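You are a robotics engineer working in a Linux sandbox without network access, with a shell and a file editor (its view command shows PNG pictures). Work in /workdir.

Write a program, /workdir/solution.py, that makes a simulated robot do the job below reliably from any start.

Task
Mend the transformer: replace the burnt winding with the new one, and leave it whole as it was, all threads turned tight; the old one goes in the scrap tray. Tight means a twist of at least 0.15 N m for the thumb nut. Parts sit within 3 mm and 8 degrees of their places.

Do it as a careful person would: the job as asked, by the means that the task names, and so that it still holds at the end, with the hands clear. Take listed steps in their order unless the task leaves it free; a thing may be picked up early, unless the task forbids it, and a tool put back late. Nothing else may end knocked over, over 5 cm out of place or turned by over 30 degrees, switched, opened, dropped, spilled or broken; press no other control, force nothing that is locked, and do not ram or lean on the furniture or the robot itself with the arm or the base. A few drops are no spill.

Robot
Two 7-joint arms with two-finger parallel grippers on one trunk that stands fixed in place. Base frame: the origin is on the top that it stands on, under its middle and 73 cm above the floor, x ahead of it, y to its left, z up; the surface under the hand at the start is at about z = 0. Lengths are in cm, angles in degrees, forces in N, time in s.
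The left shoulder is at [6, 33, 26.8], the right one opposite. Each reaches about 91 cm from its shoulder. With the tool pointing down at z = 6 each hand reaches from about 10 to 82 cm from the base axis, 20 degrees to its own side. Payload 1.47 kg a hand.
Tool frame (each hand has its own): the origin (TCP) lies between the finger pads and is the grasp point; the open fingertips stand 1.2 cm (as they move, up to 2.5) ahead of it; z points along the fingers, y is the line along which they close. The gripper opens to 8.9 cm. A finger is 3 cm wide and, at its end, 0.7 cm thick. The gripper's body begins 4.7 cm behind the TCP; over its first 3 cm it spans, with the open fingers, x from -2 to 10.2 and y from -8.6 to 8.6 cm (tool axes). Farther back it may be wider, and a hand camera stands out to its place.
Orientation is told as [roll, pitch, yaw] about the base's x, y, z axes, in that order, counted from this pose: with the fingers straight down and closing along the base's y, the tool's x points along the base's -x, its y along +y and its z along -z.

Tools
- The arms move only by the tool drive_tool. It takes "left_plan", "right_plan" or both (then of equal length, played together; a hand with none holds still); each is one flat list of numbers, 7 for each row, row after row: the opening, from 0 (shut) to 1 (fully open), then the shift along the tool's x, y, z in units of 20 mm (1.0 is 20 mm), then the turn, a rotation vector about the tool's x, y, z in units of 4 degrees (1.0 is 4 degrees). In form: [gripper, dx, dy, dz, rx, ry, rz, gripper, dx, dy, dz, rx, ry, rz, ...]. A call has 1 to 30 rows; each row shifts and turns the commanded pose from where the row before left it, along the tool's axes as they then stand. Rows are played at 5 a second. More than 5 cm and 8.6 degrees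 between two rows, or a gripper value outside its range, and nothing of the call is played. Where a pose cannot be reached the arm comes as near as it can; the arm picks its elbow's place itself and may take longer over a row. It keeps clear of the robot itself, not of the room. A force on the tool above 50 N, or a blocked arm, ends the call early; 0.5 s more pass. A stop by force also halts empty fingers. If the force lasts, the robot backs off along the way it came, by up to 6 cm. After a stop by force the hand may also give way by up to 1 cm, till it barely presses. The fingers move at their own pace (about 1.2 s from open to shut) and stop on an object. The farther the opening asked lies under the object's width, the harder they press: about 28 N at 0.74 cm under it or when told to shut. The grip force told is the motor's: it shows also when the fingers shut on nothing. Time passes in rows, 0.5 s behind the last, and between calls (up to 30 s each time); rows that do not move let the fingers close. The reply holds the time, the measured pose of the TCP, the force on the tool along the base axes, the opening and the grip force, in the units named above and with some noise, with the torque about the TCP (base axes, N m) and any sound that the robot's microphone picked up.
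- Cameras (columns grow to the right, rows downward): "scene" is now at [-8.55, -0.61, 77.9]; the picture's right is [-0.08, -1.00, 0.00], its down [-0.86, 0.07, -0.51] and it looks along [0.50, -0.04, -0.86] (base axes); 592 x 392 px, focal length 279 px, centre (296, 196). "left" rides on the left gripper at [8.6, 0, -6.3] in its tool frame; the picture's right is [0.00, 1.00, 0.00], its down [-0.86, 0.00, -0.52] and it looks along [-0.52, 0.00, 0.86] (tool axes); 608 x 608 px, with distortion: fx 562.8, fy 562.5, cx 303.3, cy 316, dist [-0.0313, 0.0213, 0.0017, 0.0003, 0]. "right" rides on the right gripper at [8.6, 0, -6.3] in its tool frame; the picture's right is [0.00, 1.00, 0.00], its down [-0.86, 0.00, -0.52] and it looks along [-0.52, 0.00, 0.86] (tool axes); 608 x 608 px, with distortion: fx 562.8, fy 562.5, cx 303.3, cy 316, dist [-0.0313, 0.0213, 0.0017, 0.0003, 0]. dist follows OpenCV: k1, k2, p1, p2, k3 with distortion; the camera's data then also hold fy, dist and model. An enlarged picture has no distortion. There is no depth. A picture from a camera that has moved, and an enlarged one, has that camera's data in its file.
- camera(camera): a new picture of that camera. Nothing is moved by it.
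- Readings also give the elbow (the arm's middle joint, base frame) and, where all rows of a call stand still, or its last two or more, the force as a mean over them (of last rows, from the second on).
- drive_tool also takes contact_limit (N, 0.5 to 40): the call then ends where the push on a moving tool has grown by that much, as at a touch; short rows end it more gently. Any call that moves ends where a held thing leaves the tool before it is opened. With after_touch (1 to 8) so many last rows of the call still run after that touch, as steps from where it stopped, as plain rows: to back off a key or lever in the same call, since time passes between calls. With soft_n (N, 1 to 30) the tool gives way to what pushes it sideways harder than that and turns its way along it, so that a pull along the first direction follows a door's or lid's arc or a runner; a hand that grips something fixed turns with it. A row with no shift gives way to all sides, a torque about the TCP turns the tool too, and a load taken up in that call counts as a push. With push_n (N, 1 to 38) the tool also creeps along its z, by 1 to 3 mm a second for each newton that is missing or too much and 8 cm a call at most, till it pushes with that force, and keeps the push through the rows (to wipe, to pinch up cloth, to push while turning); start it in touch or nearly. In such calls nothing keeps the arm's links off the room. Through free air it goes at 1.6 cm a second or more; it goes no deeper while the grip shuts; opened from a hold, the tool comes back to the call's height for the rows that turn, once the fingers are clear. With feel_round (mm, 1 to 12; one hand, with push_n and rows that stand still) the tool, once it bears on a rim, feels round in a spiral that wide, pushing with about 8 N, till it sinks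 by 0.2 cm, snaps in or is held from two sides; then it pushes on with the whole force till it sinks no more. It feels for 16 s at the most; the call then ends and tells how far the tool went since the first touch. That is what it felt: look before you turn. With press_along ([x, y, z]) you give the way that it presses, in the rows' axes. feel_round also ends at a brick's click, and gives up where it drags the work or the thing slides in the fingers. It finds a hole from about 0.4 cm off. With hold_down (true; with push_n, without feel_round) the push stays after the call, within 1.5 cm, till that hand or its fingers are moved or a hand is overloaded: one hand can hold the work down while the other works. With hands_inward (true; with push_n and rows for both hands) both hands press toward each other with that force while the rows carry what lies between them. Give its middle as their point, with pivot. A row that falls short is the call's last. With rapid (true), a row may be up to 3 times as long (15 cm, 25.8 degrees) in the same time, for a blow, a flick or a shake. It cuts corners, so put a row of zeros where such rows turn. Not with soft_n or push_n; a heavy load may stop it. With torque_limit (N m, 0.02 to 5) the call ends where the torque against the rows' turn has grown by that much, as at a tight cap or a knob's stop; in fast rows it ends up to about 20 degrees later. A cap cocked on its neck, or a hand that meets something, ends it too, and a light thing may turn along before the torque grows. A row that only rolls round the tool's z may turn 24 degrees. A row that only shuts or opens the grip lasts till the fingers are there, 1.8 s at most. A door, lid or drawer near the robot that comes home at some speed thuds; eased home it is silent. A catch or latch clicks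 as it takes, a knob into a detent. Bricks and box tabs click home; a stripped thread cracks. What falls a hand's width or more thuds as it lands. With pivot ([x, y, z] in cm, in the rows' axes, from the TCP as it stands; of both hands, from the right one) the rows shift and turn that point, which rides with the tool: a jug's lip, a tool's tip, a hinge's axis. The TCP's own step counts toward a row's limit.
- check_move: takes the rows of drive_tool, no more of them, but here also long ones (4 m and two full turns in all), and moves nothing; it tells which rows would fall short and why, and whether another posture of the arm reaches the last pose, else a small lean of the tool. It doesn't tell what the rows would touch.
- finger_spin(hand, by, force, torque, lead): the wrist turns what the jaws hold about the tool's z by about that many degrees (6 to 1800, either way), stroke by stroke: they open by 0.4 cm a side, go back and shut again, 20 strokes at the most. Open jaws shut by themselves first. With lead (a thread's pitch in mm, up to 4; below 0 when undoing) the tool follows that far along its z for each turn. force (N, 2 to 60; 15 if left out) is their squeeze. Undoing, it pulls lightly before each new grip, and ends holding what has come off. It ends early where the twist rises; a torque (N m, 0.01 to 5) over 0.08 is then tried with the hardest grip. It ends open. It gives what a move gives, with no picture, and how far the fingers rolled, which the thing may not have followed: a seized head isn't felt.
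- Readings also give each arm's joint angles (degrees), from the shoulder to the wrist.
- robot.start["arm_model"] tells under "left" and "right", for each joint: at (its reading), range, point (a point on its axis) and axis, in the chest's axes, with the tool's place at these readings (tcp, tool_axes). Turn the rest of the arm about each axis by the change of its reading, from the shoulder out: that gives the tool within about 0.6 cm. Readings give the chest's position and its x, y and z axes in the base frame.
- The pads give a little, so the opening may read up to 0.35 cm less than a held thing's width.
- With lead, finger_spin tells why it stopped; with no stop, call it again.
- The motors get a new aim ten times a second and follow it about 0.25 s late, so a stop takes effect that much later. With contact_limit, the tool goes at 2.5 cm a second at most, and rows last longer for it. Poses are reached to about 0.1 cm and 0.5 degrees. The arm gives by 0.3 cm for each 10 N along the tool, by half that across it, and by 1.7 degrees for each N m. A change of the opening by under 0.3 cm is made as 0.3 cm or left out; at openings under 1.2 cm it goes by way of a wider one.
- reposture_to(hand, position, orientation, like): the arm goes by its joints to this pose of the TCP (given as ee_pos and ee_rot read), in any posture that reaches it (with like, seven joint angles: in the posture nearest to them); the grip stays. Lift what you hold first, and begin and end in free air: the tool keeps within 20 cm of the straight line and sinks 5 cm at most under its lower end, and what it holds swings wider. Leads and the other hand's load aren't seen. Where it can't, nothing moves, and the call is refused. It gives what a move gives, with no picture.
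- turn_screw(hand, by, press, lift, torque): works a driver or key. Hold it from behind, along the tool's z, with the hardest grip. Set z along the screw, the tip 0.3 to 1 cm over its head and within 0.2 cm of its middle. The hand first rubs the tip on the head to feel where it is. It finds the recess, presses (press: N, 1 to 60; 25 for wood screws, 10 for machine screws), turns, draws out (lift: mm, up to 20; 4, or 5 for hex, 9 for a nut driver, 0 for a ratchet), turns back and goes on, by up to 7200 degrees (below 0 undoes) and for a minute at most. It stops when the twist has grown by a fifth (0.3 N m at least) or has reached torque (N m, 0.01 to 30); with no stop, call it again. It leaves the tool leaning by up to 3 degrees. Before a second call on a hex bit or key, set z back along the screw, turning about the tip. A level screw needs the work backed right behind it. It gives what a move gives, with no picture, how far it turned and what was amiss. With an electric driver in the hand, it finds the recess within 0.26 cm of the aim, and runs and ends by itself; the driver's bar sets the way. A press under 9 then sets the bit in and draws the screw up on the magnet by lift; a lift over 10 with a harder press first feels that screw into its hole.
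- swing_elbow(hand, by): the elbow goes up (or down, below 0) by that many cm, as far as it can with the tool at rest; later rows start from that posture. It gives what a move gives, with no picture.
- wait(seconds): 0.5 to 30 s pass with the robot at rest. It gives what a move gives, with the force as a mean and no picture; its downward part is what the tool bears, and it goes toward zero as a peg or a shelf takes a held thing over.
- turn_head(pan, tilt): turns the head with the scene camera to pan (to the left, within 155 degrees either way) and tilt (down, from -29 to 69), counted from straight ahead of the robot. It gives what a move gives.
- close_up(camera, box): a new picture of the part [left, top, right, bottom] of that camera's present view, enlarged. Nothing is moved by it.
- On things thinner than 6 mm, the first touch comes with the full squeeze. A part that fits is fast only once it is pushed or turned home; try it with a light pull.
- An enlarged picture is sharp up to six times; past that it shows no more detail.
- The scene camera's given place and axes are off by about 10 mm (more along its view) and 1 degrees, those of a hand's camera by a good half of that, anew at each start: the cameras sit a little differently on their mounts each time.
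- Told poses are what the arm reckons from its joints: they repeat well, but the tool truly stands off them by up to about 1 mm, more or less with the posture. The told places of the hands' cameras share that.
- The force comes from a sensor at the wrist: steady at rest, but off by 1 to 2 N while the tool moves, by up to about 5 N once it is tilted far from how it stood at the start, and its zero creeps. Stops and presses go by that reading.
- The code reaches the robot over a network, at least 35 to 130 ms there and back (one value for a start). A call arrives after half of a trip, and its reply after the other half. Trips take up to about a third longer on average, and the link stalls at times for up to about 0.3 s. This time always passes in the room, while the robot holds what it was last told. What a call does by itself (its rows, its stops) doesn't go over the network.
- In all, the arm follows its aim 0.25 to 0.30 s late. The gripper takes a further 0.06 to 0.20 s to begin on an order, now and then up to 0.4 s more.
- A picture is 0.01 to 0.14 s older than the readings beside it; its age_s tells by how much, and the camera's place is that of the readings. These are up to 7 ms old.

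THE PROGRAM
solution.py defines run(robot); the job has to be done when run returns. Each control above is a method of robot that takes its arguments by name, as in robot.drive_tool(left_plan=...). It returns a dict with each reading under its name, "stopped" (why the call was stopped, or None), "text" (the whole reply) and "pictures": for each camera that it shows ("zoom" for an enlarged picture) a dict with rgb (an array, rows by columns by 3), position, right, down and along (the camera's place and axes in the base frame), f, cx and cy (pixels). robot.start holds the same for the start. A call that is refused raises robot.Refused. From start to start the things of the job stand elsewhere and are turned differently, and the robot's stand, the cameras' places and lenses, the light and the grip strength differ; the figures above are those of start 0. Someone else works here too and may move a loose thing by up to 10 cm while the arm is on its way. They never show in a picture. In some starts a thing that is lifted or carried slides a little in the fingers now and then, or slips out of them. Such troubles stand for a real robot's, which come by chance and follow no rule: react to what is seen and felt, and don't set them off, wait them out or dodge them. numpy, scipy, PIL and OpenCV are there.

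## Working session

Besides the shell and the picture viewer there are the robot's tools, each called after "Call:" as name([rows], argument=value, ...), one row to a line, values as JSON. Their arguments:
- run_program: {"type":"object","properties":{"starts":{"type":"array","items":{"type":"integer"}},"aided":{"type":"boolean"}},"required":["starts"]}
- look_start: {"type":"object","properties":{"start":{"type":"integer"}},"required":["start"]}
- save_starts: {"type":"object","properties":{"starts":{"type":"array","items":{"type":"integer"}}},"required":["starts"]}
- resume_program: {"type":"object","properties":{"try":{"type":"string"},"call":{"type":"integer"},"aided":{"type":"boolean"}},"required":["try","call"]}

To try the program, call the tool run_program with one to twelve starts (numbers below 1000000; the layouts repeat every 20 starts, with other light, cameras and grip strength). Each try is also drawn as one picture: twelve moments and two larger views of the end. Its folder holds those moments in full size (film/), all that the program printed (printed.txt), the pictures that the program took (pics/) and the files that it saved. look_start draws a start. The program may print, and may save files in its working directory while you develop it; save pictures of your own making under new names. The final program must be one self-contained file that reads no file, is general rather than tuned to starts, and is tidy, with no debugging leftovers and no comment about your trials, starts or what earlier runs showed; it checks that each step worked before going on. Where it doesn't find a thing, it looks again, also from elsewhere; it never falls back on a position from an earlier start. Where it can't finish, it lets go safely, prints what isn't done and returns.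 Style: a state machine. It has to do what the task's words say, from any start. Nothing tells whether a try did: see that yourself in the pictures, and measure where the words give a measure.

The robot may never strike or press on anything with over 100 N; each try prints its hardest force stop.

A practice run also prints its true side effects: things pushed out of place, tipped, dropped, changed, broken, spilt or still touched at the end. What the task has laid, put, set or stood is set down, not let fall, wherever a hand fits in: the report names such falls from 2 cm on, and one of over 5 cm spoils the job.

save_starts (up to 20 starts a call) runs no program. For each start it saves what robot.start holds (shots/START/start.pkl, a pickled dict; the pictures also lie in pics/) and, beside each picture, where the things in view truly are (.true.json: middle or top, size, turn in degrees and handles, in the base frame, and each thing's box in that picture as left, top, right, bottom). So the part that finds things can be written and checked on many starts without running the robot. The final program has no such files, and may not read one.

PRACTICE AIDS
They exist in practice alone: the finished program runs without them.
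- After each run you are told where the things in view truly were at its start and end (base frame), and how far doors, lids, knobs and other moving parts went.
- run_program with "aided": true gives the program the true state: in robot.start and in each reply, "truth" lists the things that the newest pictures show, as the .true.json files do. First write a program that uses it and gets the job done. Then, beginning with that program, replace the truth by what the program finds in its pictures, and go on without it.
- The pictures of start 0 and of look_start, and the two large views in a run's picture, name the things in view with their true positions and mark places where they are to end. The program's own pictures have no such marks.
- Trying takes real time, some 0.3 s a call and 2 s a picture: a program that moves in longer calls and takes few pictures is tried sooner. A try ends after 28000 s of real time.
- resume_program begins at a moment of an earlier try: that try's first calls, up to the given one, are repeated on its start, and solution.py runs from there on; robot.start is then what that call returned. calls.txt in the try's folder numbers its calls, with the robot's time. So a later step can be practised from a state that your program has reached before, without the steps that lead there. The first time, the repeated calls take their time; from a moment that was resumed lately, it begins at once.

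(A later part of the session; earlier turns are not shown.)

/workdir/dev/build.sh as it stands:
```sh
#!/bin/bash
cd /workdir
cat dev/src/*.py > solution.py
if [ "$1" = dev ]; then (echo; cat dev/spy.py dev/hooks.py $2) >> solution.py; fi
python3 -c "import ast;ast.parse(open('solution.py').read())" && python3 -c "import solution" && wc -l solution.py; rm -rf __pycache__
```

```bash
cd /workdir && sed -n 1,290p dev/src/g_job.py
```

```text
# ---------------------------------------------------------------- the job

TIGHT = 0.3
SURVEY = [((26, -16, HIGH), -90, 12), ((24, 14, HIGH), -90, 12), ((32, 12, HIGH), 180, 8),
          ((34, -16, HIGH), 180, 8), ((22, -3, HIGH), -10, 5)]
PARKING = [(15, 62, HIGH + 2), (20, 78, HIGH + 2)]
PATIENCE = 24


class State(Enum):
    STOW = auto()
    SURVEY = auto()
    CALIBRATE = auto()
    CHOOSE = auto()
    SEARCH = auto()
    UNSCREW = auto()
    PICK = auto()
    SET_DOWN = auto()
    INSERT = auto()
    SCREW_DOWN = auto()
    INSPECT = auto()
    RECOVER = auto()
    GIVE_UP = auto()
    FINISH = auto()
    DONE = auto()


class Job:
    """The state machine. Each state is the method of its name, which returns the next state."""

    def __init__(self, robot):
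        self.robot, self.scene = robot, Scene()
        self.worker = Worker(robot, self.scene)
        self.hand = self.worker.hand
        self.step = self.thing = self.trouble = None
        self.views = []
        self.stowed = self.scrapped = self.inspected = False
        self.effort, self.setbacks = Counter(), Counter()

    def run(self):
        state = State.STOW
        while state is not State.DONE:
            self.step = step = state, self.thing, self.scrapped
            self.effort[step] += state not in (State.CHOOSE, State.RECOVER)
            if self.effort[step] + 2 * self.setbacks[step] > PATIENCE:
                state = State.GIVE_UP
            try:
                state = getattr(self, state.name.lower())()
            except (Setback, self.robot.Refused) as trouble:
                print(f"{state.name.lower()}: {trouble}")
                self.trouble = trouble
                self.setbacks[step] += 1
                state = {State.GIVE_UP: State.FINISH, State.FINISH: State.DONE}.get(state, State.RECOVER)

    @property
    def retries(self):
        """How often the present step has gone wrong."""
        return self.setbacks[self.step]

    # getting ready

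    def stow(self):
        """Put the left arm out of the way and give the right one a posture to work from."""
        idle = Hand(self.robot, "left", self.hand.reading)
        idle.draw_in()
        self.hand.draw_in()
        for point in PARKING:
            idle.reposture(tool_pose(point, -110), swivel=75)
        self.hand.reposture(tool_pose(*SURVEY[0]))
        self.stowed = True
        return State.CHOOSE

    def go_home(self):
        """Back to the posture from which the arm reaches the most."""
        hand, home = self.hand, tool_pose(*SURVEY[0])
        hand.draw_in()
        try:
            hand.reposture(home)
        except self.robot.Refused:
            with suppress(NoWay):
                self.worker.travel(home)
            hand.reposture(hand.aim)

    def survey_views(self, attempt):
        """Views of the whole bench, from other places with each attempt."""
        aside = turn(z=140 * attempt)[:3, 0] * min(attempt, 1) * 7
        for point, yaw, tilt in SURVEY:
            pose = tool_pose(point + aside, yaw, tilt)
            if self.hand.reaches(self.worker.path(pose)):
                self.worker.travel(pose)
                yield self.worker.look()

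    def survey(self):
        scene = self.scene
        self.views = list(self.survey_views(self.setbacks.total()))
        scene.mount.bench = commonest_tint(self.views)
        found = scene.candidates(scene.frame, self.views)
        if not found or found[0][1] < SEEN:
            raise Setback("the transformer is not to be seen")
        scene.frame.pose = found[0][0]
        return State.CALIBRATE

    def calibrate(self):
        scene, worker, hand = self.scene, self.worker, self.hand
        middle = (*scene.frame.pose[:2, 3], TALLEST - 4)
        for wrist in (-130, -45, 45, 130)[::1 if hand.wrist_at(hand.aim) < 0 else -1]:
            pose = tool_pose(middle, hand.wrist(middle, wrist)) @ shift(x=-1)
            poses = [*hand.route(hand.aim, pose), pose]
            if hand.reaches(poses):
                worker.move(poses)
                self.views.append(worker.look())
        scene.calibrate(self.views)
        for view in self.views:
            scene.carve(view)
        scene.explain(scene.frame)
        return State.CHOOSE

    # deciding

    def next_part(self):
        """The part whose turn it is: off from the top down to the burnt winding, then on again."""
        scene = self.scene
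        if scene.burnt.place == "frame":
            return [part for part in scene.parts if part.place == "frame"][-1]
        if scene.burnt.place != "tray":
            return scene.burnt
        return next((part for part in scene.parts[1:]
                     if part.place != "frame" or (part.kind is NUT and not part.tight)), None)

    def choose(self):
        scene, worker = self.scene, self.worker
        if not scene.calibrated:
            return State.SURVEY if self.stowed else State.STOW
        lost = [thing for thing in (scene.frame, scene.tray, *scene.parts) if thing.place == "lost"]
        if lost:
            self.thing = lost[0]
            return State.SEARCH
        self.views, due = [], self.next_part()
        if worker.held:
            self.thing = worker.held
            ready = worker.held is due and due is not scene.burnt and worker.holds_squarely()
            return State.INSERT if ready else State.SET_DOWN
        fallen = [part for part in scene.parts if part.place == "loose" and not part.stands]
        self.thing = part = fallen[0] if fallen else due
        if not part:
            return State.INSPECT
        if part.kind is NUT and part.place == "frame":
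            return State.UNSCREW if scene.burnt.place == "frame" else State.SCREW_DOWN
        return State.PICK

    # finding

    def wide_views(self, thing):
        """Batches of views that cover ever more of the bench."""
        yield self.views
        yield list(self.survey_views(self.retries))
        centre = (self.scene.frame if thing.pose is None else thing).pose[:3, 3]
        for bearing in (-90, 90, 0, 180):
            point = centre + 24 * turn(z=bearing + 45 * self.retries)[:3, 0]
            yield list(islice(self.worker.look_round(point), 3))

    def look_over(self, point):
        """Views of the point from all round, which also tell whether the frame was nudged."""
        scene, views = self.scene, list(self.worker.look_round(point))
        showing = [view for view in views if view.shows(scene.frame.middle[None], [])[0]]
        if scene.frame.place == "loose" and len(showing) > 1:
            scene.confirm(scene.frame, showing, 2.0)
        return views

    def sightings(self, thing):
        """(pose, rating) for each place at which a look from all round shows the thing."""
        scene, visited = self.scene, []
        leads = [] if thing.pose is None else [thing.pose]
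        for views in self.wide_views(thing):
            leads += [pose for pose, _ in scene.candidates(thing, views)] if views else []
            for _ in range(3):
                leads = [lead for lead in leads if all(gap(level(lead), there) > 5 for there in visited)]
                if not leads:
                    break
                visited.append(level(leads[0]))
                found = scene.candidates(thing, self.look_over(leads[0][:3, 3]))
                if found and gap(level(found[0][0]), visited[-1]) <= 8:
                    yield found[0]
                leads = [pose for pose, merit in found if merit > SEEN] + leads
            leads = []

    def search(self):
        scene, thing = self.scene, self.thing
        found = []
        for pose, merit in self.sightings(thing):
            if merit > SEEN:
                found.append((merit - 0.07 * sum(gap(pose, mirage) < 2 for mirage in scene.mirages), pose))
            if found and found[-1][0] > FOUND:
                break
        if not found:
            raise NoWay(f"the {thing.name} is not to be seen")
        known = thing.pose is not None
        (merit, thing.pose), thing.place = max(found, key=lambda pair: pair[0]), "loose"
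        if merit > WELL_SEEN or not known:
            scene.explain(thing)
        if thing.seat and thing.kind is not NUT and scene.on_seat(thing):
            thing.place = "frame"
        elif thing is scene.burnt and self.scrapped and scene.in_tray(thing):
            thing.place = "tray"
        return State.CHOOSE

    # the nuts

    def onto_nut(self, nut, wrist):
        """The option for the fingers round a nut on its stud, at that wrist angle."""
        nut.pose[2, 3] = self.scene.seat(nut)[2, 3]
        return Option(0.0, upright_grasp(nut, self.hand.wrist(nut.pose[:3, 3], wrist)), NUT.width)

    def wrist_span(self, nut):
        """The widest range of the wrist over which the hand can turn on the nut; less after setbacks."""
        obstacles, spans = self.scene.obstacles(nut), [[]]
        leeway = shift(x=0.7 * (1 + self.retries % 2))
        nut.pose = self.scene.seat(nut)
        for wrist in range(-135, 136, 15):
            option = self.onto_nut(nut, wrist)
            if room_at(option, obstacles) > 1.0 and self.hand.reaches(self.worker.path(option.pose @ leeway)):
                spans[-1].append(wrist)
            else:
                spans.append([])
        widest = max(spans, key=len)
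        if len(widest) < 5:
            raise NoWay(f"no room to turn the {nut.name}")
        margin = min(self.retries, (len(widest) - 5) // 2, 2)
        return widest[margin], widest[-1 - margin]

    def stroke(self, nut, angle, **limits):
        """Turn the gripped nut, downward by positive angles; tells whether it went the whole way.

        The hand gives a little and so circles round the nut's true axis, which is noted for the next hold.
        """
        hand, start = self.hand, self.hand.pose
        whole = hand.roll(angle, free=False, **limits)
        rolled = hand.wrist_at(hand.pose) - hand.wrist_at(start)
        nut.thread -= PITCH * rolled / 360
        if abs(rolled) > 50:
            swing = turn(z=-rolled)[:2, :2]
            axis = np.linalg.solve(np.eye(2) - swing, hand.pose[:2, 3] - swing @ start[:2, 3])
            nut.pose[:2, 3] += 0.7 * (axis - nut.pose[:2, 3])
        return whole

    def take_new_hold(self, nut, wrist):
        hand = self.hand
        hand.grip(NUT.width + FINGER_PLAY)
        hand.roll(wrist - hand.wrist_at(hand.aim))
        self.worker.nudge(self.onto_nut(nut, wrist).pose)

    def comes_off(self):
        """Pull lightly on the gripped nut, a little higher each time."""
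        for _ in range(4):
            self.hand.rise(0.2, rest=2, free=False)
            if self.hand.read("wrist_force")[2] < self.worker.tare - 3.0:
                return False
        return True

    def spin(self, by, torque):
        hand = self.hand
        hand.reading = self.robot.finger_spin(hand=hand.side, by=by, force=45, torque=torque,
                                              lead=math.copysign(10 * PITCH, by))
        hand.aim, hand.opening = hand.pose, hand.width
        return hand.reading["stopped"] or ""

    def unscrew(self):
        worker, nut = self.worker, self.thing
        low, high = self.wrist_span(nut)
        worker.approach(nut, [self.onto_nut(nut, high)])
        if nut.thread < PITCH:
            self.spin(-45, 0.8)
            nut.thread += PITCH * 45 / 360
        while nut.thread < 2 * THREAD:
            self.take_new_hold(nut, high)
            worker.shut_on(nut)
            in_hand = held_pose(nut, self.onto_nut(nut, high).pose)
            self.stroke(nut, low - high)
            if nut.thread > THREAD - 1.5 * PITCH and self.comes_off():
                worker.take(nut, in_hand)
                nut.thread = THREAD
                worker.withdraw()
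                return State.CHOOSE
        nut.thread = 0.0
        raise Setback(f"the {nut.name} does not come off")

    def start_thread(self, nut, last_wrist):
        """Turn the held nut onto its stud, pressing lightly, and try it with a pull."""
        hand, worker = self.hand, self.worker
        for _ in range(6):
```

```bash
cd /workdir && sed -n 291,560p dev/src/g_job.py; cat dev/spy.py dev/hooks.py dev/dropper.py
```

```text
            hand.rise(-0.08, rest=2, free=False)
            if hand.read("wrist_force")[2] > worker.tare + 2.0:
                break
        start, axis = hand.aim, (hand.aim @ worker.in_hand)[:3, 3]
        sweep = last_wrist - hand.wrist_at(start)
        with suppress(NoWay):
            hand.play([raised(turned(start, -angle, axis), -PITCH * angle / 360)
                       for angle in np.linspace(0, sweep, 2 + int(abs(sweep) / 8))], free=False)
        if self.comes_off():
            raise Setback(f"the {nut.name} did not take the thread")
        nut.thread -= PITCH * (hand.wrist_at(hand.pose) - hand.wrist_at(start)) / 360

    def tighten(self, nut, wrist):
        """Turn the nut with a hard grip; tells whether the twist rose to well over what counts as tight."""
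        self.take_new_hold(nut, wrist)
        tight = "torque asked" in self.spin(60, TIGHT)
        nut.thread = max(0.0, nut.thread - (0 if tight else PITCH * 60 / 360))
        return tight

    def screw_down(self):
        worker, nut = self.worker, self.thing
        low, high = self.wrist_span(nut)
        worker.approach(nut, [self.onto_nut(nut, low)])
        proofs = 0
        for _ in range(12 + round(360 * THREAD / PITCH / (high - low))):
            worker.shut_on(nut)
            running = self.stroke(nut, high - low, torque_limit=0.06) and nut.thread > 0
            nut.thread = max(nut.thread, 0.0)
            proofs += not running and self.tighten(nut, low)
            if proofs == 2:
                nut.thread, nut.tight = 0.0, True
                worker.withdraw()
                return State.CHOOSE
            self.take_new_hold(nut, low)
        raise Setback(f"the {nut.name} does not get tight")

    # taking and placing

    def urge(self, part):
        """How much it matters that the part is put down upright."""
        return 20 if part is self.scene.burnt else QUARTER_TURN

    def ease_out(self, part, goal):
        """Draw the gripped part out of its place; one that is caught there is let go again."""
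        worker, hand = self.worker, self.hand
        start = hand.aim
        free = hand.play(hand.straight(start, goal, 0.4), contact_limit=7)
        worker.check_hold()
        if not free:
            hand.line(start, stride=0.5, contact_limit=6)
            worker.release("lost")
            worker.failed_grasps.append(start)
            if part.kind is NUT and gap(part.pose, self.scene.seat(part)) < 0.6:
                part.place = "frame"
            raise Setback(f"the {part.name} is caught")

    def pick(self):
        worker, hand, part = self.worker, self.hand, self.thing
        seated = part.place == "frame"
        if seated:
            part.pose = self.scene.seat(part)
        elif not part.stands:
            self.go_home()
        worker.approach(part, plain_grasps(part) if seated else all_grasps(part),
                        lambda grasp: work_left(part, grasp, self.urge(part)))
        worker.shut_on(part)
        worker.take(part, held_pose(part, worker.grasp.pose))
        if seated:
            self.ease_out(part, raised(hand.aim, part.kind.rim + 0.5))
        elif not part.stands:
            backward = (slant(hand.aim) > 35) != self.retries % 2
            self.ease_out(part, worker.drawn_off(hand.aim, 3.0) if backward else raised(hand.aim, 4.0))
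        worker.withdraw()
        return State.CHOOSE

    def tray_places(self):
        return [(2 * math.hypot(x, y), self.scene.tray.pose @ shift(x, y, TRAY.shape[0].high))
                for x in (-1.5, 0, 1.5) for y in (-3, 0, 3)]

    def bench_places(self, part, wanted_room, best_radius):
        """(cost, pose) on the free bench near the frame, best ahead of the robot and within easy reach."""
        scene, cells = self.scene, self.scene.cells[::2, ::2].reshape(-1, 3)
        taken = cKDTree(scene.obstacles(part)[:, :2])
        radii = np.linalg.norm(cells[:, :2] - self.hand.shoulder[:2], axis=1)
        awkward = np.max([best_radius - radii, radii - FARTHEST_REACH, 2 * wanted_room - cells[:, 0]], 0, initial=0)
        tried = sum(np.linalg.norm(cells - stop, axis=1) < 10 for stop in part.stops)
        costs = np.linalg.norm(cells - scene.frame.pose[:3, 3], axis=1) + 3 * awkward + 30 * tried
        places = []
        for yaw in (0, 90) if part.kind.period else (0,):
            pose = turn(z=heading(scene.frame.pose) + yaw)
            outline = along_outline(part.shape[0].outline, 2.0)[0] @ pose[:2, :2].T
            room = taken.query(cells[:, None, :2] + outline)[0].min(1)
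            totals = costs + 8 * np.maximum(wanted_room - room, 0) + yaw / 30
            places += [(totals[k], shift(*cells[k]) @ pose) for k in np.flatnonzero(room > 2)]
        return sorted(places, key=lambda place: place[0])

    def set_down_options(self, part):
        """A part that will need turning up goes where the hand can then take it from the side."""
        kind, width, scrap = part.kind, self.worker.grasp.width, part is self.scene.burnt
        near = self.tray_places() if scrap else self.bench_places(part, 5.0, 26)[:80]
        roomy = near if scrap else self.bench_places(part, 10.0, 44)[:600:5]
        for cost, tool, roll in placements(kind, self.worker.in_hand, width, self.urge(part)):
            plain = not kind.off_upright(roll) and slant(tool) < 25
            follow = righting_grasps(kind, roll) if kind.off_upright(roll) and not scrap and self.retries < 2 else []
            spins = [turn(z=spin) for spin in range(0, 360, plain * kind.period or 15)]
            for (distance, place), spin in product(near if plain else roomy, spins):
                option = Option(cost + distance, place @ spin @ tool, width)
                if not follow:
                    yield option
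                for grasp in follow:
                    then = replace(grasp, pose=place @ spin @ grasp.pose)
                    if abs(self.hand.wrist_at(then.pose)) < 50:
                        yield replace(option, cost=option.cost + grasp.cost, then=then)

    def set_down(self):
        scene, worker, part = self.scene, self.worker, self.worker.held
        scrap = part is scene.burnt
        hover = (STUD_TOP if scrap else LOOSE_TOP) + worker.sag
        goal = worker.best_of(self.set_down_options(part), part, lambda pose: raised(pose, hover)).pose
        planned = worker.in_hand
        worker.travel(raised(goal, hover))
        view = worker.look()
        seen = worker.check_grip(view)
        if not alike(planned, worker.in_hand, 1.0, 10):
            return State.CHOOSE
        goal = goal @ planned @ inv(worker.in_hand)
        if scrap:
            before = scene.tray.pose
            worker.sight(scene.tray, view)
            goal = shift(*(scene.tray.pose - before)[:2, 3]) @ goal
        worker.nudge(raised(goal, hover))
        if worker.touch_down(goal, 3) > 0.8 and seen and self.retries < 3:
            under = scene.cells_under(Body(part.shape, goal @ worker.in_hand).corners(), 1.0)
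            scene.heights[under] = 0.0 if scrap else LOOSE_TOP
            raise Setback(f"the {part.name} does not reach the bench")
        worker.release("tray" if scrap else "loose")
        if not scrap:
            part.pose = settled(part.kind, raised(part.pose, -part.body.lowest()))
        part.stops.append(part.middle)
        self.scrapped |= scrap
        if not scrap and not (seen and part.stands):
            part.place = "lost"
        worker.withdraw()
        if self.hand.flipped:
            self.go_home()
        return State.CHOOSE

    def line_up(self, part, goal):
        """Bring the held part just over its seat by eye; gives the tool's pose for the part at home."""
        scene, worker = self.scene, self.worker
        spin = turn(z=heading(inv(scene.seat(part)) @ goal @ worker.in_hand))
        hover, low = self.hand.aim[2, 3] - goal[2, 3], part.kind.rim + 0.7
        for _ in range(6):
            view = worker.look()
            worker.sight(scene.frame, view)
            worker.trusts_grip = worker.check_grip(view)
            if not worker.holds_squarely():
                raise Setback(f"the {part.name} does not sit well in the fingers")
            before, goal = goal, scene.seat(part) @ spin @ inv(worker.in_hand)
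            worker.nudge(raised(goal, hover))
            if gap(before, goal) < 0.3:
                if hover < low + 0.8:
                    break
                worker.creep(raised(goal, hover := low))
        return goal

    def insert(self):
        scene, worker, hand, part = self.scene, self.worker, self.hand, self.worker.held
        seat = scene.seat(part)
        hover = worker.safe_height(seat[:3, 3]) - seat[2, 3]
        options = [Option(0.0, seat @ turn(z=spin) @ inv(worker.in_hand), part.kind.width)
                   for spin in range(0, 360, part.kind.period or 15)]
        first, last = self.wrist_span(part) if part.kind is NUT else (0, 0)
        for option in options if part.kind is NUT else ():
            option.cost = abs(hand.wrist_at(option.pose) - first - 5)
        goal = worker.best_of(options, part, lambda pose: raised(pose, hover)).pose
        worker.travel(raised(goal, hover))
        goal = self.line_up(part, goal)
        worker.trusts_grip = self.retries % 2 == 0
        if worker.touch_down(goal, 5) > (0.12 if part.kind is NUT else 0.25):
            hand.play([hand.aim] * 2, push_n=8, feel_round=4)
            worker.check_hold()
        if not -0.45 < hand.pose[2, 3] - goal[2, 3] <= 0.25:
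            raise Setback(f"the {part.name} does not come to rest on its seat")
        if part.kind is NUT:
            self.start_thread(part, last)
        worker.release("frame")
        worker.withdraw()
        if part.kind is not NUT and not worker.sight(part, worker.look()):
            part.place = "lost"
        return State.CHOOSE

    # ending

    def inspect(self):
        """Look the finished work over: the scrap in the tray, and the nuts down on the bar."""
        scene, worker = self.scene, self.worker
        for view in islice(worker.look_round(scene.tray.pose[:3, 3]), 1):
            worker.sight(scene.tray, view)
            worker.sight(scene.burnt, view)
        if not scene.in_tray(scene.burnt):
            scene.burnt.place = "lost"
            raise Setback("the burnt winding is not in the tray")
        views = list(worker.look_round(scene.frame.pose[:3, 3]))
        scene.frame.pose, merit = scene.examine(scene.frame, scene.frame.pose, views)
        if merit < SEEN:
            scene.frame.place = "lost"
            raise Setback("the transformer is not where it was")
        for nut in scene.parts[-2:]:
            nut.pose, merit = fit(NUT.shape, scene.seat(nut), views, scene.bodies(nut), (0.1, 0.1, 1, 1, 1, 1))
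            height = nut.pose[2, 3] - scene.seat(nut)[2, 3]
            if merit > SEEN and height > 0.35:
                self.thing, nut.tight, nut.thread = nut, False, min(height, THREAD)
                return State.UNSCREW
        self.inspected = True
        return State.FINISH

    def recover(self):
        """Let go of what is stuck, get clear, and where there was no way, look for one."""
        scene, worker, hand, thing = self.scene, self.worker, self.hand, self.thing
        if not worker.held and hand.opening == 0:
            hand.grip(min(FULL_OPENING, max(hand.width, 2.0) + FINGER_PLAY))
        try:
            if worker.held and scene.over_frame(hand.aim[:3, 3], 0.0):
                hand.rise(0.25, rest=1, free=False)
                self.ease_out(worker.held, raised(hand.aim, 2.5))
            worker.withdraw()
        except NoWay as trouble:
            self.trouble = trouble
        if thing is scene.burnt and thing.place == "loose" and scene.in_tray(thing):
            thing.place, self.scrapped = "tray", True
        elif isinstance(self.trouble, NoWay) and self.stowed:
            self.go_home()
            if thing in scene.parts and thing.place == "loose":
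                scene.lose(thing)
            elif scene.calibrated:
                list(worker.look_round(scene.frame.pose[:3, 3]))
        return State.CHOOSE

    def give_up(self):
        """Put down what is held: in a good place if there is one, else gently where it is."""
        worker, hand = self.worker, self.hand
        try:
            if worker.held:
                self.set_down()
        finally:
            if worker.held:
                hand.rise(-hand.aim[2, 3], stride=0.5, contact_limit=3)
                worker.release("lost")
        return State.FINISH

    def finish(self):
        scene = self.scene
        if not self.inspected:
            undone = ["the burnt winding is not in the tray"] * (scene.burnt.place != "tray")
            undone += [f"the {part.name} is not on the frame" for part in scene.parts[1:] if part.place != "frame"]
            undone += [f"the {nut.name} is not known to be tight" for nut in scene.parts[-2:] if not nut.tight]
            print("Not done:", "; ".join(undone) or "the work could not be looked over")
            self.hand.grip(min(FULL_OPENING, self.hand.width + FINGER_PLAY))
            self.worker.withdraw()
            self.hand.draw_in()
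        return State.DONE


def run(robot):
    Job(robot).run()
# ---- dev only: logs every call and stores pictures with the truth
import pickle, time
_log = open('log.txt', 'w')
def log(*a): print(*a, file=_log, flush=True)
class Spy:
    def __init__(s, robot):
        s.robot, s.start, s.Refused = robot, robot.start, robot.Refused
        s.n = 0; s.k = 0; s.tag = ''; s.truth = robot.start.get('truth'); s.last = robot.start
    def __getattr__(s, name):
        f = getattr(s.robot, name)
        def call(**kw):
            s.n += 1
            try: r = f(**kw)
            except s.Refused as e:
                log(s.n, name, 'REFUSED', e); raise
            h = 'left' if 'left_plan' in kw or 'left' in (kw.get('hand'), kw.get('camera')) else 'right'
            keys = ('clock', 'left_', 'right_', 'chest', 'head pan', 'right joints', 'left joints', 'taken')
            ex = ' | '.join(l for l in r['text'].split('\n') if not l.startswith(keys))
            opts = {k: (len(v) // 7 if k.endswith('plan') else v) for k, v in kw.items()}
            if h + '_ee_pos' in r:
                s.last = r
                st = f"t={r['clock']} p={r[h+'_ee_pos']} r={r[h+'_ee_rot']} F={r[h+'_wrist_force']} M={r[h+'_moment']} w={r[h+'_grip_width']} g={r[h+'_grip_force']} J={[round(j) for j in r[h+'_joint angles']]}".replace(', ', ',')
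            else: st = ''
            if name in ('camera', 'close_up'):
                s.k += 1; s.truth = r.get('truth')
                pic = list(r['pictures'].values())[0]
                q = s.last
                pose = shift(*q[h+'_ee_pos']) @ turn(*q[h+'_ee_rot']) @ turn(y=180)
                pickle.dump(dict(pic=pic, pose=pose, width=q[h+'_grip_width'], truth=s.truth, tag=s.tag, call=s.n), open(f'v{s.k:03d}_{s.tag}.pkl', 'wb'))
                log(s.n, name, f'v{s.k:03d}_{s.tag}')
            else: log(s.n, name.replace('drive_tool', 'D'), str(opts).replace("'", '').replace('_plan', ''), st, ex[:400])
            return r
        return call
# ---- dev only: logs states and fits beside the truth
TRUE={'transformer':'transformer frame','scrap tray':'scrap tray','burnt winding':'burnt winding','new winding':'new winding','collar':'red insulating collar','upper core':'upper ferrite core','clamp bar':'clamp bar','first thumb nut':'thumb nut','second thumb nut':'thumb nut'}
def _f(a): return '['+','.join('%.2f'%v for v in a)+']'
def _cmp(name,kind,pose):
    c=Body(kind.shape,np.eye(4)).corners(); mid=carry(pose,(c.min(0)+c.max(0))/2)
    out=f"{name} mid={_f(mid)} yaw={heading(pose):.1f} lean={lean(pose):.1f}"
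    T=[t for t in (_spy.truth or []) if t['name']==TRUE[name]]
    if T:
        t=min(T,key=lambda t:np.linalg.norm(mid-t['centre'])); out+=f" TRUE {t['centre']} yaw={t['yaw']} tilt={t['tilt']} err={_f(mid-t['centre'])}"
    return out
_fit=fit; _merits=[]
def fit(*a,**k):
    r=_fit(*a,**k); _merits.append(round(r[1],2)); return r
def _wrap(cls,name,after):
    f=getattr(cls,name)
    def g(self,*a,**k):
        _merits.clear(); t0=time.process_time(); r=f(self,*a,**k); after(self,r,time.process_time()-t0,*a); return r
    setattr(cls,name,g)
_wrap(Scene,'confirm',lambda s,r,t,thing,*a: log('   # confirm',r,_merits,_cmp(thing.name,thing.kind,thing.pose)))
_wrap(Scene,'candidates',lambda s,r,t,thing,*a: log('   # candidates',thing.name,'%.1fs'%t,sorted(_merits)[::-1][:6],[_cmp(thing.name,thing.kind,p) for p,_ in r[:1]]))
_wrap(Scene,'calibrate',lambda s,r,t,*a: log('   # mount',_f(step_of(s.mount.pose)),_merits,_cmp('transformer',FRAME,s.frame.pose)))
_wrap(Worker,'sight',lambda s,r,t,thing,*a: thing.place=='frame' and log('   # seated',_merits,_cmp(thing.name,thing.kind,thing.pose)))
_wrap(Worker,'check_grip',lambda s,r,t,*a: log('   # grip',r,_merits,'in_hand',_f(s.in_hand[:3,3]),'tilt',_f(np.degrees(np.arcsin(s.in_hand[:2,2]))),_cmp(s.held.name,s.held.kind,s.held.pose)))
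_wrap(Worker,'touch_down',lambda s,r,t,*a: log('   # touch %s above %.2f'%(s.held.name,r)))
_wrap(Worker,'best_of',lambda s,r,t,o,part,*a: log('   # best %.1fs'%t,_f(r.pose[:3,3]),_f(tool_angles(r.pose)),'w %.2f play %.1f cost %.0f wrist %.0f room %.2f'%(r.width,r.play,r.cost,s.hand.wrist_at(r.pose),room_at(r,s.scene.obstacles(part)))))
_wrap(Job,'wrist_span',lambda s,r,t,*a: log('   # span',r))
def _state(name):
    f=getattr(Job,name)
    def g(self):
        _spy.tag=name; log(f"== {name} {self.thing.name if self.thing else ''} call={_spy.n} real={time.time()-_t0:.0f}")
        if name not in ('choose',):
            try: pickle.dump(dict(things=[(t.name,t.place,t.pose,t.thread,t.tight) for t in (self.scene.frame,self.scene.tray,*self.scene.parts)],mount=(self.scene.mount.pose,self.scene.mount.bench),heights=self.scene.heights.astype(np.float16),in_hand=self.worker.in_hand,aim=self.hand.aim,opening=self.hand.opening),open(f's{_spy.n:04d}_{name}.pkl','wb'))
            except Exception as e: log(e)
        try: return f(self)
        except Setback as e: log('!! setback',e); raise
    setattr(Job,name,g)
for _s in State:
    if _s not in (State.DONE,State.CHOOSE): _state(_s.name.lower())
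_t0=time.time()
def run(robot):
    global _spy
    import resource
    _spy=Spy(robot); job=Job(_spy); job.run(); log('end real %.0f cpu %.0f mem %d'%(time.time()-_t0,time.process_time(),resource.getrusage(0).ru_maxrss/1e3))
# ---- dev only: lets held parts fall at random moments of a carry
import random
DROP=dict(rows=(6,24),chance=0.55,most=1,total=5,names=None)
_drops=Counter(); _count=[None]; _rng=random.Random()
_take=Worker.take
def take(self,part,*a):
    _take(self,part,*a); _count[0]=None
    key=(part.name,self.scene.burnt.place=='tray')
    if _drops[key]<DROP['most'] and sum(_drops.values())<DROP['total'] and _rng.random()<DROP['chance'] and (not DROP['names'] or part.name in DROP['names']):
        _count[0]=[_rng.randint(*DROP['rows']),self,key]
Worker.take=take
_getattr=Spy.__getattr__
def _ga(s,name):
    f=_getattr(s,name)
    if name!='drive_tool': return f
    def call(**kw):
        c=_count[0]
        if not c or not c[1].held or 'right_plan' not in kw or kw['right_plan'][0]>0 or 'push_n' in kw: return f(**kw)
        rows=np.array(kw['right_plan']).reshape(-1,7)
        if c[0]>=len(rows): c[0]-=len(rows); return f(**kw)
        k=c[0]; _count[0]=None; _drops[c[2]]+=1
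        rows=rows[:k+3]; rows[k:,0]=min(1,(c[1].hand.width+1.0)/8.9)
        log('@@ drop',c[2])
        f(**{**kw,'right_plan':rows.ravel().tolist()})
        f(right_plan=[rows[-1,0],0,0,0,0,0,0]*2)
        r=dict(f(right_plan=[0.0]*7)); r['stopped']='the held thing left the tool'; r['text']+='\nthe commanded pose is now the measured one'
        return r
    return call
Spy.__getattr__=_ga
```

```bash
cd /workdir && dev/build.sh dev && awk 'length>120{print FILENAME": "FNR": "length}' dev/src/*.py; cat dev/ev.sh; python3 -m pyflakes --version 2>&1; ls runs | tail -20; df -h /workdir | tail -1
```

```text
2119 solution.py
#!/bin/bash
# ev.sh RUNDIR BEFORE AFTER [N]: log lines round the first N setbacks
grep -v 'check_move' $1/log.txt | grep -B${2:-6} -A${3:-6} -m${4:-1} '^!!' | sed -E 's/ J=\[[^]]*\]//; s/ M=\[[^]]*\]//' | cut -c1-${5:-330}
python3.13: No module named pyflakes
035_start43
036_start60
037_start80
037_start83
037_start86
037_start87
037_start94
037_start96
037_start98
037_start99
038_start99
039_start80
040_start100
040_start107
040_start113
040_start114
040_start115
040_start116
040_start117
040_start119
/dev/vda        252G   11G   71G  13% /
```

Call:
run_program(starts=[120,127,135,137,134,136,123,124], aided=true)

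```text
start 120: the simulator could not run this start; take another

start 127: the program ran to its end; ended at 986 s after 655 calls; force stops 0; side effects: none; picture: runs/041_start127/film.png
truly, at the start (base frame, cm): copper coil middle [15.8, -4.8, 5.1], turned -90.0 degrees; new winding middle [-0.7, -15.0, 1.7], turned 103.0 degrees; red insulating collar middle [15.8, -9.2, 6.3], turned -90.0 degrees; clamp bar middle [15.8, -7.0, 9.1], turned -90.0 degrees; thumb nut middle [15.8, -1.0, 10.3], turned -90.0 degrees; thumb nut middle [15.8, -13.0, 10.3], turned -90.0 degrees; burnt winding middle [15.8, -9.2, 5.1], turned -90.0 degrees; leaflet middle [40.0, 5.5, 13.3], turned -80.0 degrees; transformer frame middle [15.8, -7.0, 5.3], turned -90.0 degrees
truly, at the end (base frame, cm): copper coil middle [15.7, -4.8, 5.1], turned -90.0 degrees; new winding middle [15.7, -9.2, 5.1], turned 122.0 degrees; red insulating collar middle [15.7, -9.1, 6.3], turned -88.0 degrees; upper ferrite core middle [15.7, -7.0, 6.8], turned -90.0 degrees; clamp bar middle [15.7, -7.0, 9.1], turned -91.0 degrees; thumb nut middle [15.7, -1.0, 10.3], turned 13.0 degrees; thumb nut middle [15.6, -13.0, 10.3], turned -88.0 degrees; burnt winding middle [27.1, -38.6, 2.1], turned -161.0 degrees; scrap top [24.0, -38.7, 0.4], turned -90.0 degrees; transformer frame middle [15.7, -7.0, 5.3], turned -91.0 degrees; leaflet middle [40.0, 5.5, 13.3], turned -80.0 degrees
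unscrew: no room to turn the second thumb nut

start 135: the program ran to its end; ended at 1001 s after 616 calls; force stops 0; side effects: none; picture: runs/041_start135/film.png
truly, at the start (base frame, cm): copper coil middle [25.8, 5.2, 5.1], turned -90.0 degrees; new winding middle [11.3, -16.0, 1.7], turned 111.0 degrees; red insulating collar middle [25.8, 0.8, 6.3], turned -90.0 degrees; upper ferrite core middle [25.8, 3.0, 6.8], turned -90.0 degrees; clamp bar middle [25.8, 3.0, 9.1], turned -90.0 degrees; thumb nut middle [25.8, 9.0, 10.3], turned -90.0 degrees; thumb nut middle [25.8, -3.0, 10.3], turned -90.0 degrees; burnt winding middle [25.8, 0.8, 5.1], turned -90.0 degrees; scrap top [27.1, -21.2, 0.4], turned -52.0 degrees; leaflet middle [49.3, -2.2, 13.3], turned -90.0 degrees; scrap tray middle [27.1, -21.2, 1.3], turned -52.0 degrees; transformer frame middle [25.8, 3.0, 5.3], turned -90.0 degrees; green valve middle [31.6, -52.0, 5.4], turned -45.0 degrees; white top cap middle [25.8, -45.0, 0.9], turned 90.0 degrees; red valve middle [25.0, -52.0, 4.6], turned -130.0 degrees; black valve middle [34.8, -58.0, 6.3], turned -105.0 degrees
truly, at the end (base frame, cm): copper coil middle [25.8, 5.2, 5.1], turned -90.0 degrees; new winding middle [25.9, 0.8, 5.1], turned 103.0 degrees; red insulating collar middle [25.9, 0.8, 6.3], turned -96.0 degrees; upper ferrite core middle [25.9, 3.1, 6.8], turned -89.0 degrees; clamp bar middle [25.9, 3.0, 9.1], turned -90.0 degrees; thumb nut middle [25.8, 9.0, 10.3], turned -119.0 degrees; thumb nut middle [25.8, -3.0, 10.3], turned 77.0 degrees; burnt winding middle [27.1, -21.2, 2.1], turned 159.0 degrees; scrap top [27.1, -21.2, 0.4], turned -52.0 degrees; transformer frame middle [25.8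, 3.0, 5.3], turned -90.0 degrees; leaflet middle [49.3, -2.2, 13.3], turned -90.0 degrees; scrap tray middle [27.1, -21.2, 1.3], turned -52.0 degrees

start 137: the program ran to its end; ended at 1011 s after 629 calls; force stops 0; side effects: none; picture: runs/041_start137/film.png
truly, at the start (base frame, cm): copper coil middle [20.8, 0.2, 5.1], turned -90.0 degrees; new winding middle [4.7, -13.1, 1.7], turned -177.0 degrees; red insulating collar middle [20.8, -4.2, 6.3], turned -90.0 degrees; upper ferrite core middle [20.8, -2.0, 6.8], turned -90.0 degrees; clamp bar middle [20.8, -2.0, 9.1], turned -90.0 degrees; thumb nut middle [20.8, 4.0, 10.3], turned -90.0 degrees; thumb nut middle [20.8, -8.0, 10.3], turned -90.0 degrees; burnt winding middle [20.8, -4.2, 5.1], turned -90.0 degrees; scrap top [25.9, -23.5, 0.4], turned 163.0 degrees; leaflet middle [47.8, 7.7, 13.3], turned -78.0 degrees; scrap tray middle [25.9, -23.5, 1.3], turned 163.0 degrees; transformer frame middle [20.8, -2.0, 5.3], turned -90.0 degrees; valve stand middle [23.3, -60.0, 1.2], turned -90.0 degrees
truly, at the end (base frame, cm): copper coil middle [20.8, 0.2, 5.1], turned -90.0 degrees; new winding middle [20.8, -4.2, 5.1], turned -165.0 degrees; red insulating collar middle [20.8, -4.2, 6.3], turned -89.0 degrees; upper ferrite core middle [20.8, -2.0, 6.8], turned -90.0 degrees; clamp bar middle [20.7, -1.9, 9.1], turned -90.0 degrees; thumb nut middle [20.8, 4.0, 10.3], turned -106.0 degrees; thumb nut middle [20.8, -8.0, 10.3], turned 55.0 degrees; burnt winding middle [26.1, -23.5, 2.1], turned -167.0 degrees; scrap top [25.9, -23.5, 0.4], turned 163.0 degrees; transformer frame middle [20.8, -2.0, 5.3], turned -90.0 degrees; leaflet middle [47.8, 7.7, 13.3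], turned -78.0 degrees; scrap tray middle [25.9, -23.5, 1.3], turned 163.0 degrees
pick: the first thumb nut is not where it was

start 134: the program ran to its end; ended at 1175 s after 874 calls; force stops 0; side effects: none; picture: runs/041_start134/film.png
truly, at the start (base frame, cm): copper coil middle [20.8, 20.2, 5.1], turned -90.0 degrees; new winding middle [6.5, 11.6, 1.7], turned 142.0 degrees; red insulating collar middle [20.8, 15.8, 6.3], turned -90.0 degrees; upper ferrite core middle [20.8, 18.0, 6.8], turned -90.0 degrees; clamp bar middle [20.8, 18.0, 9.1], turned -90.0 degrees; thumb nut middle [20.8, 24.0, 10.3], turned -90.0 degrees; thumb nut middle [20.8, 12.0, 10.3], turned -90.0 degrees; burnt winding middle [20.8, 15.8, 5.1], turned -90.0 degrees; leaflet middle [46.8, 17.7, 13.3], turned -83.0 degrees; transformer frame middle [20.8, 18.0, 5.3], turned -90.0 degrees; scrap tray middle [19.2, -15.8, 1.3], turned -97.0 degrees
truly, at the end (base frame, cm): copper coil middle [20.8, 20.2, 5.1], turned -90.0 degrees; new winding middle [20.8, 15.8, 5.1], turned 110.0 degrees; red insulating collar middle [20.8, 15.8, 6.3], turned -54.0 degrees; upper ferrite core middle [20.8, 18.0, 6.8], turned 91.0 degrees; clamp bar middle [20.8, 18.0, 9.1], turned -90.0 degrees; thumb nut middle [9.2, 13.0, 0.7], turned -78.0 degrees; thumb nut middle [20.8, 12.0, 10.3], turned -90.0 degrees; burnt winding middle [19.2, -15.9, 2.1], turned -64.0 degrees; scrap top [19.2, -15.8, 0.4], turned -96.0 degrees; scrap tray middle [19.2, -15.8, 1.3], turned -96.0 degrees; green valve middle [26.6, -37.0, 5.4], turned -45.0 degrees; red valve middle [20.0, -37.0, 4.6], turned -130.0 degrees; white top cap middle [20.8, -30.0, 0.9], turned 90.0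 degrees; black valve middle [29.8, -43.0, 6.3], turned -105.0 degrees; red valve middle [23.3, -43.0, 4.6], turned -80.0 degrees; red valve middle [16.8, -43.0, 4.6], turned -65.0 degrees
pick: the fingers did not get the upper core
pick: the upper core is not where it was
pick: the upper core slipped out
set_down: it found no way there; nothing moved
insert: no way to the place for the upper core
recover: it found no way there; nothing moved
insert: no room to turn the second thumb nut
recover: it found no way there; nothing moved
insert: no room to turn the second thumb nut
recover: it found no way there; nothing moved
insert: no room to turn the second thumb nut
recover: it found no way there; nothing moved
insert: no room to turn the second thumb nut
recover: it found no way there; nothing moved
insert: no room to turn the second thumb nut
recover: it found no way there; nothing moved
insert: no room to turn the second thumb nut
recover: it found no way there; nothing moved
insert: no room to turn the second thumb nut
recover: it found no way there; nothing moved
insert: no room to turn the second thumb nut
recover: it found no way there; nothing moved
Not done: the second thumb nut is not on the frame; the second thumb nut is not known to be tight

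start 136: the program ran to its end; ended at 1031 s after 653 calls; force stops 0; side effects: none; picture: runs/041_start136/film.png
truly, at the start (base frame, cm): copper coil middle [30.8, -4.8, 5.1], turned -90.0 degrees; new winding middle [37.1, -23.1, 1.7], turned 86.0 degrees; red insulating collar middle [30.8, -9.2, 6.3], turned -90.0 degrees; upper ferrite core middle [30.8, -7.0, 6.8], turned -90.0 degrees; clamp bar middle [30.8, -7.0, 9.1], turned -90.0 degrees; thumb nut middle [30.8, -1.0, 10.3], turned -90.0 degrees; thumb nut middle [30.8, -13.0, 10.3], turned -90.0 degrees; burnt winding middle [30.8, -9.2, 5.1], turned -90.0 degrees; scrap top [19.5, -27.1, 0.4], turned -19.0 degrees; leaflet middle [56.8, 1.9, 13.3], turned -87.0 degrees; transformer frame middle [30.8, -7.0, 5.3], turned -90.0 degrees; scrap tray middle [19.5, -27.1, 1.3], turned -19.0 degrees
truly, at the end (base frame, cm): copper coil middle [30.7, -4.8, 5.1], turned -91.0 degrees; new winding middle [30.6, -9.2, 5.1], turned 88.0 degrees; red insulating collar middle [30.6, -9.2, 6.3], turned -146.0 degrees; upper ferrite core middle [30.7, -7.1, 6.8], turned -91.0 degrees; clamp bar middle [30.7, -7.0, 9.1], turned -91.0 degrees; thumb nut middle [30.7, -1.0, 10.3], turned -91.0 degrees; thumb nut middle [30.6, -13.0, 10.3], turned -48.0 degrees; burnt winding middle [20.1, -24.8, 2.1], turned -93.0 degrees; scrap top [19.5, -27.1, 0.4], turned -19.0 degrees; transformer frame middle [30.6, -7.0, 5.3], turned -91.0 degrees; leaflet middle [56.8, 1.9, 13.3], turned -87.0 degrees; scrap tray middle [19.5, -27.1, 1.3], turned -19.0 degrees
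pick: the collar is not where it was
insert: the clamp bar does not sit well in the fingers
pick: the first thumb nut slipped out

start 123: the program ran to its end; ended at 961 s after 615 calls; force stops 0; side effects: none; picture: runs/041_start123/film.png
truly, at the start (base frame, cm): copper coil middle [30.8, 10.2, 5.1], turned -90.0 degrees; new winding middle [38.4, -9.3, 1.7], turned -91.0 degrees; red insulating collar middle [30.8, 5.8, 6.3], turned -90.0 degrees; upper ferrite core middle [30.8, 8.0, 6.8], turned -90.0 degrees; clamp bar middle [30.8, 8.0, 9.1], turned -90.0 degrees; thumb nut middle [30.8, 14.0, 10.3], turned -90.0 degrees; thumb nut middle [30.8, 2.0, 10.3], turned -90.0 degrees; burnt winding middle [30.8, 5.8, 5.1], turned -90.0 degrees; scrap top [14.7, -1.9, 0.4], turned -169.0 degrees; leaflet middle [56.0, 19.8, 13.3], turned -105.0 degrees; transformer frame middle [30.8, 8.0, 5.3], turned -90.0 degrees; scrap tray middle [14.7, -1.9, 1.3], turned -169.0 degrees
truly, at the end (base frame, cm): copper coil middle [30.7, 10.2, 5.1], turned -90.0 degrees; new winding middle [30.7, 5.8, 5.1], turned -20.0 degrees; red insulating collar middle [30.6, 5.8, 6.3], turned -86.0 degrees; upper ferrite core middle [30.6, 8.0, 6.8], turned -90.0 degrees; clamp bar middle [30.6, 8.1, 9.1], turned -90.0 degrees; thumb nut middle [30.7, 14.0, 10.3], turned -83.0 degrees; thumb nut middle [30.7, 2.0, 10.3], turned 13.0 degrees; burnt winding middle [14.8, -1.9, 2.1], turned -139.0 degrees; scrap top [14.7, -1.8, 0.4], turned -169.0 degrees; transformer frame middle [30.7, 8.0, 5.3], turned -90.0 degrees; leaflet middle [56.0, 19.8, 13.3], turned -105.0 degrees; scrap tray middle [14.7, -1.8, 1.3], turned -169.0 degrees

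start 124: the program ran to its end; ended at 1044 s after 663 calls; force stops 0; side effects: none; picture: runs/041_start124/film.png
truly, at the start (base frame, cm): copper coil middle [30.8, 5.2, 5.1], turned -90.0 degrees; new winding middle [11.7, -2.1, 1.7], turned 9.0 degrees; red insulating collar middle [30.8, 0.8, 6.3], turned -90.0 degrees; upper ferrite core middle [30.8, 3.0, 6.8], turned -90.0 degrees; clamp bar middle [30.8, 3.0, 9.1], turned -90.0 degrees; thumb nut middle [30.8, 9.0, 10.3], turned -90.0 degrees; thumb nut middle [30.8, -3.0, 10.3], turned -90.0 degrees; burnt winding middle [30.8, 0.8, 5.1], turned -90.0 degrees; scrap top [37.0, -15.1, 0.4], turned -113.0 degrees; scrap tray middle [37.0, -15.1, 1.3], turned -113.0 degrees; leaflet middle [58.6, -4.4, 13.3], turned -94.0 degrees; transformer frame middle [30.8, 3.0, 5.3], turned -90.0 degrees; white top cap middle [30.8, -45.0, 0.9], turned 90.0 degrees
truly, at the end (base frame, cm): copper coil middle [30.8, 5.2, 5.1], turned -90.0 degrees; new winding middle [30.8, 0.8, 5.1], turned 51.0 degrees; red insulating collar middle [30.8, 0.8, 6.3], turned -77.0 degrees; upper ferrite core middle [30.8, 3.0, 6.8], turned -89.0 degrees; clamp bar middle [30.8, 3.1, 9.1], turned -90.0 degrees; thumb nut middle [30.8, 9.0, 10.3], turned -71.0 degrees; thumb nut middle [30.8, -3.0, 10.3], turned 48.0 degrees; burnt winding middle [37.1, -15.0, 2.1], turned -83.0 degrees; scrap top [37.0, -15.1, 0.4], turned -113.0 degrees; transformer frame middle [30.8, 3.0, 5.3], turned -90.0 degrees; leaflet middle [58.6, -4.4, 13.3], turned -94.0 degrees; scrap tray middle [37.0, -15.1, 1.3], turned -113.0 degrees
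pick: the first thumb nut is not where it was
```

```bash
cd /workdir; grep -n '^==\|^!!\|REFUSED' runs/041_start134/log.txt | cut -c1-160 | sed -n 1,200p
```

```text
1:== stow  call=0 real=0
9:== survey  call=7 real=4
26:== calibrate  call=22 real=53
40:== search scrap tray call=34 real=71
55:== search new winding call=46 real=87
71:== unscrew second thumb nut call=58 real=103
170:== set_down second thumb nut call=152 real=178
181:== unscrew first thumb nut call=159 real=185
260:== set_down first thumb nut call=233 real=243
272:== pick clamp bar call=241 real=251
284:== set_down clamp bar call=249 real=257
295:== pick upper core call=256 real=263
307:== set_down upper core call=264 real=269
318:== pick collar call=271 real=275
330:== set_down collar call=279 real=281
341:== pick burnt winding call=286 real=287
353:== set_down burnt winding call=294 real=295
365:== pick new winding call=301 real=302
375:== insert new winding call=308 real=307
395:== pick collar call=319 real=318
405:== insert collar call=326 real=323
425:== pick upper core call=337 real=333
434:!! setback the fingers did not get the upper core
435:== recover upper core call=343 real=337
438:== pick upper core call=345 real=338
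444:!! setback the upper core is not where it was
445:== recover upper core call=348 real=341
448:== search upper core call=350 real=342
477:== pick upper core call=374 real=366
488:!! setback the upper core slipped out
489:== recover upper core call=382 real=372
492:== search upper core call=384 real=372
507:== pick upper core call=396 real=382
521:== set_down upper core call=407 real=390
533:== search upper core call=415 real=399
547:== pick upper core call=427 real=409
561:== set_down upper core call=438 real=418
575:449 reposture_to REFUSED it found no way there; nothing moved
577:451 reposture_to REFUSED it found no way there; nothing moved
578:== recover upper core call=451 real=430
580:== pick upper core call=452 real=430
590:== insert upper core call=459 real=435
592:!! setback no way to the place for the upper core
593:== recover upper core call=460 real=435
597:464 reposture_to REFUSED it found no way there; nothing moved
599:466 reposture_to REFUSED it found no way there; nothing moved
600:== recover upper core call=466 real=441
602:== insert upper core call=467 real=441
622:== pick clamp bar call=478 real=451
632:== insert clamp bar call=485 real=455
647:== pick first thumb nut call=493 real=462
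657:== insert first thumb nut call=500 real=467
694:== screw_down first thumb nut call=531 real=489
808:== pick second thumb nut call=640 real=593
818:== insert second thumb nut call=647 real=598
838:!! setback no room to turn the second thumb nut
839:== recover second thumb nut call=666 real=607
843:670 reposture_to REFUSED it found no way there; nothing moved
845:672 reposture_to REFUSED it found no way there; nothing moved
846:== recover second thumb nut call=672 real=611
848:== insert second thumb nut call=673 real=611
868:!! setback no room to turn the second thumb nut
869:== recover second thumb nut call=692 real=618
873:696 reposture_to REFUSED it found no way there; nothing moved
875:698 reposture_to REFUSED it found no way there; nothing moved
876:== recover second thumb nut call=698 real=621
878:== insert second thumb nut call=699 real=622
898:!! setback no room to turn the second thumb nut
899:== recover second thumb nut call=718 real=629
903:722 reposture_to REFUSED it found no way there; nothing moved
905:724 reposture_to REFUSED it found no way there; nothing moved
906:== recover second thumb nut call=724 real=632
908:== insert second thumb nut call=725 real=632
928:!! setback no room to turn the second thumb nut
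929:== recover second thumb nut call=744 real=640
933:748 reposture_to REFUSED it found no way there; nothing moved
935:750 reposture_to REFUSED it found no way there; nothing moved
936:== recover second thumb nut call=750 real=643
938:== insert second thumb nut call=751 real=644
958:!! setback no room to turn the second thumb nut
959:== recover second thumb nut call=770 real=650
963:774 reposture_to REFUSED it found no way there; nothing moved
965:776 reposture_to REFUSED it found no way there; nothing moved
966:== recover second thumb nut call=776 real=653
968:== insert second thumb nut call=777 real=654
988:!! setback no room to turn the second thumb nut
989:== recover second thumb nut call=796 real=661
993:800 reposture_to REFUSED it found no way there; nothing moved
995:802 reposture_to REFUSED it found no way there; nothing moved
996:== recover second thumb nut call=802 real=664
998:== insert second thumb nut call=803 real=664
1018:!! setback no room to turn the second thumb nut
1019:== recover second thumb nut call=822 real=671
1023:826 reposture_to REFUSED it found no way there; nothing moved
1025:828 reposture_to REFUSED it found no way there; nothing moved
1026:== recover second thumb nut call=828 real=674
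1028:== insert second thumb nut call=829 real=674
1048:!! setback no room to turn the second thumb nut
1049:== recover second thumb nut call=848 real=681
1053:852 reposture_to REFUSED it found no way there; nothing moved
1055:854 reposture_to REFUSED it found no way there; nothing moved
1056:== recover second thumb nut call=854 real=684
1058:== give_up second thumb nut call=855 real=685
1059:== set_down second thumb nut call=855 real=685
1078:== finish second thumb nut call=870 real=695
```

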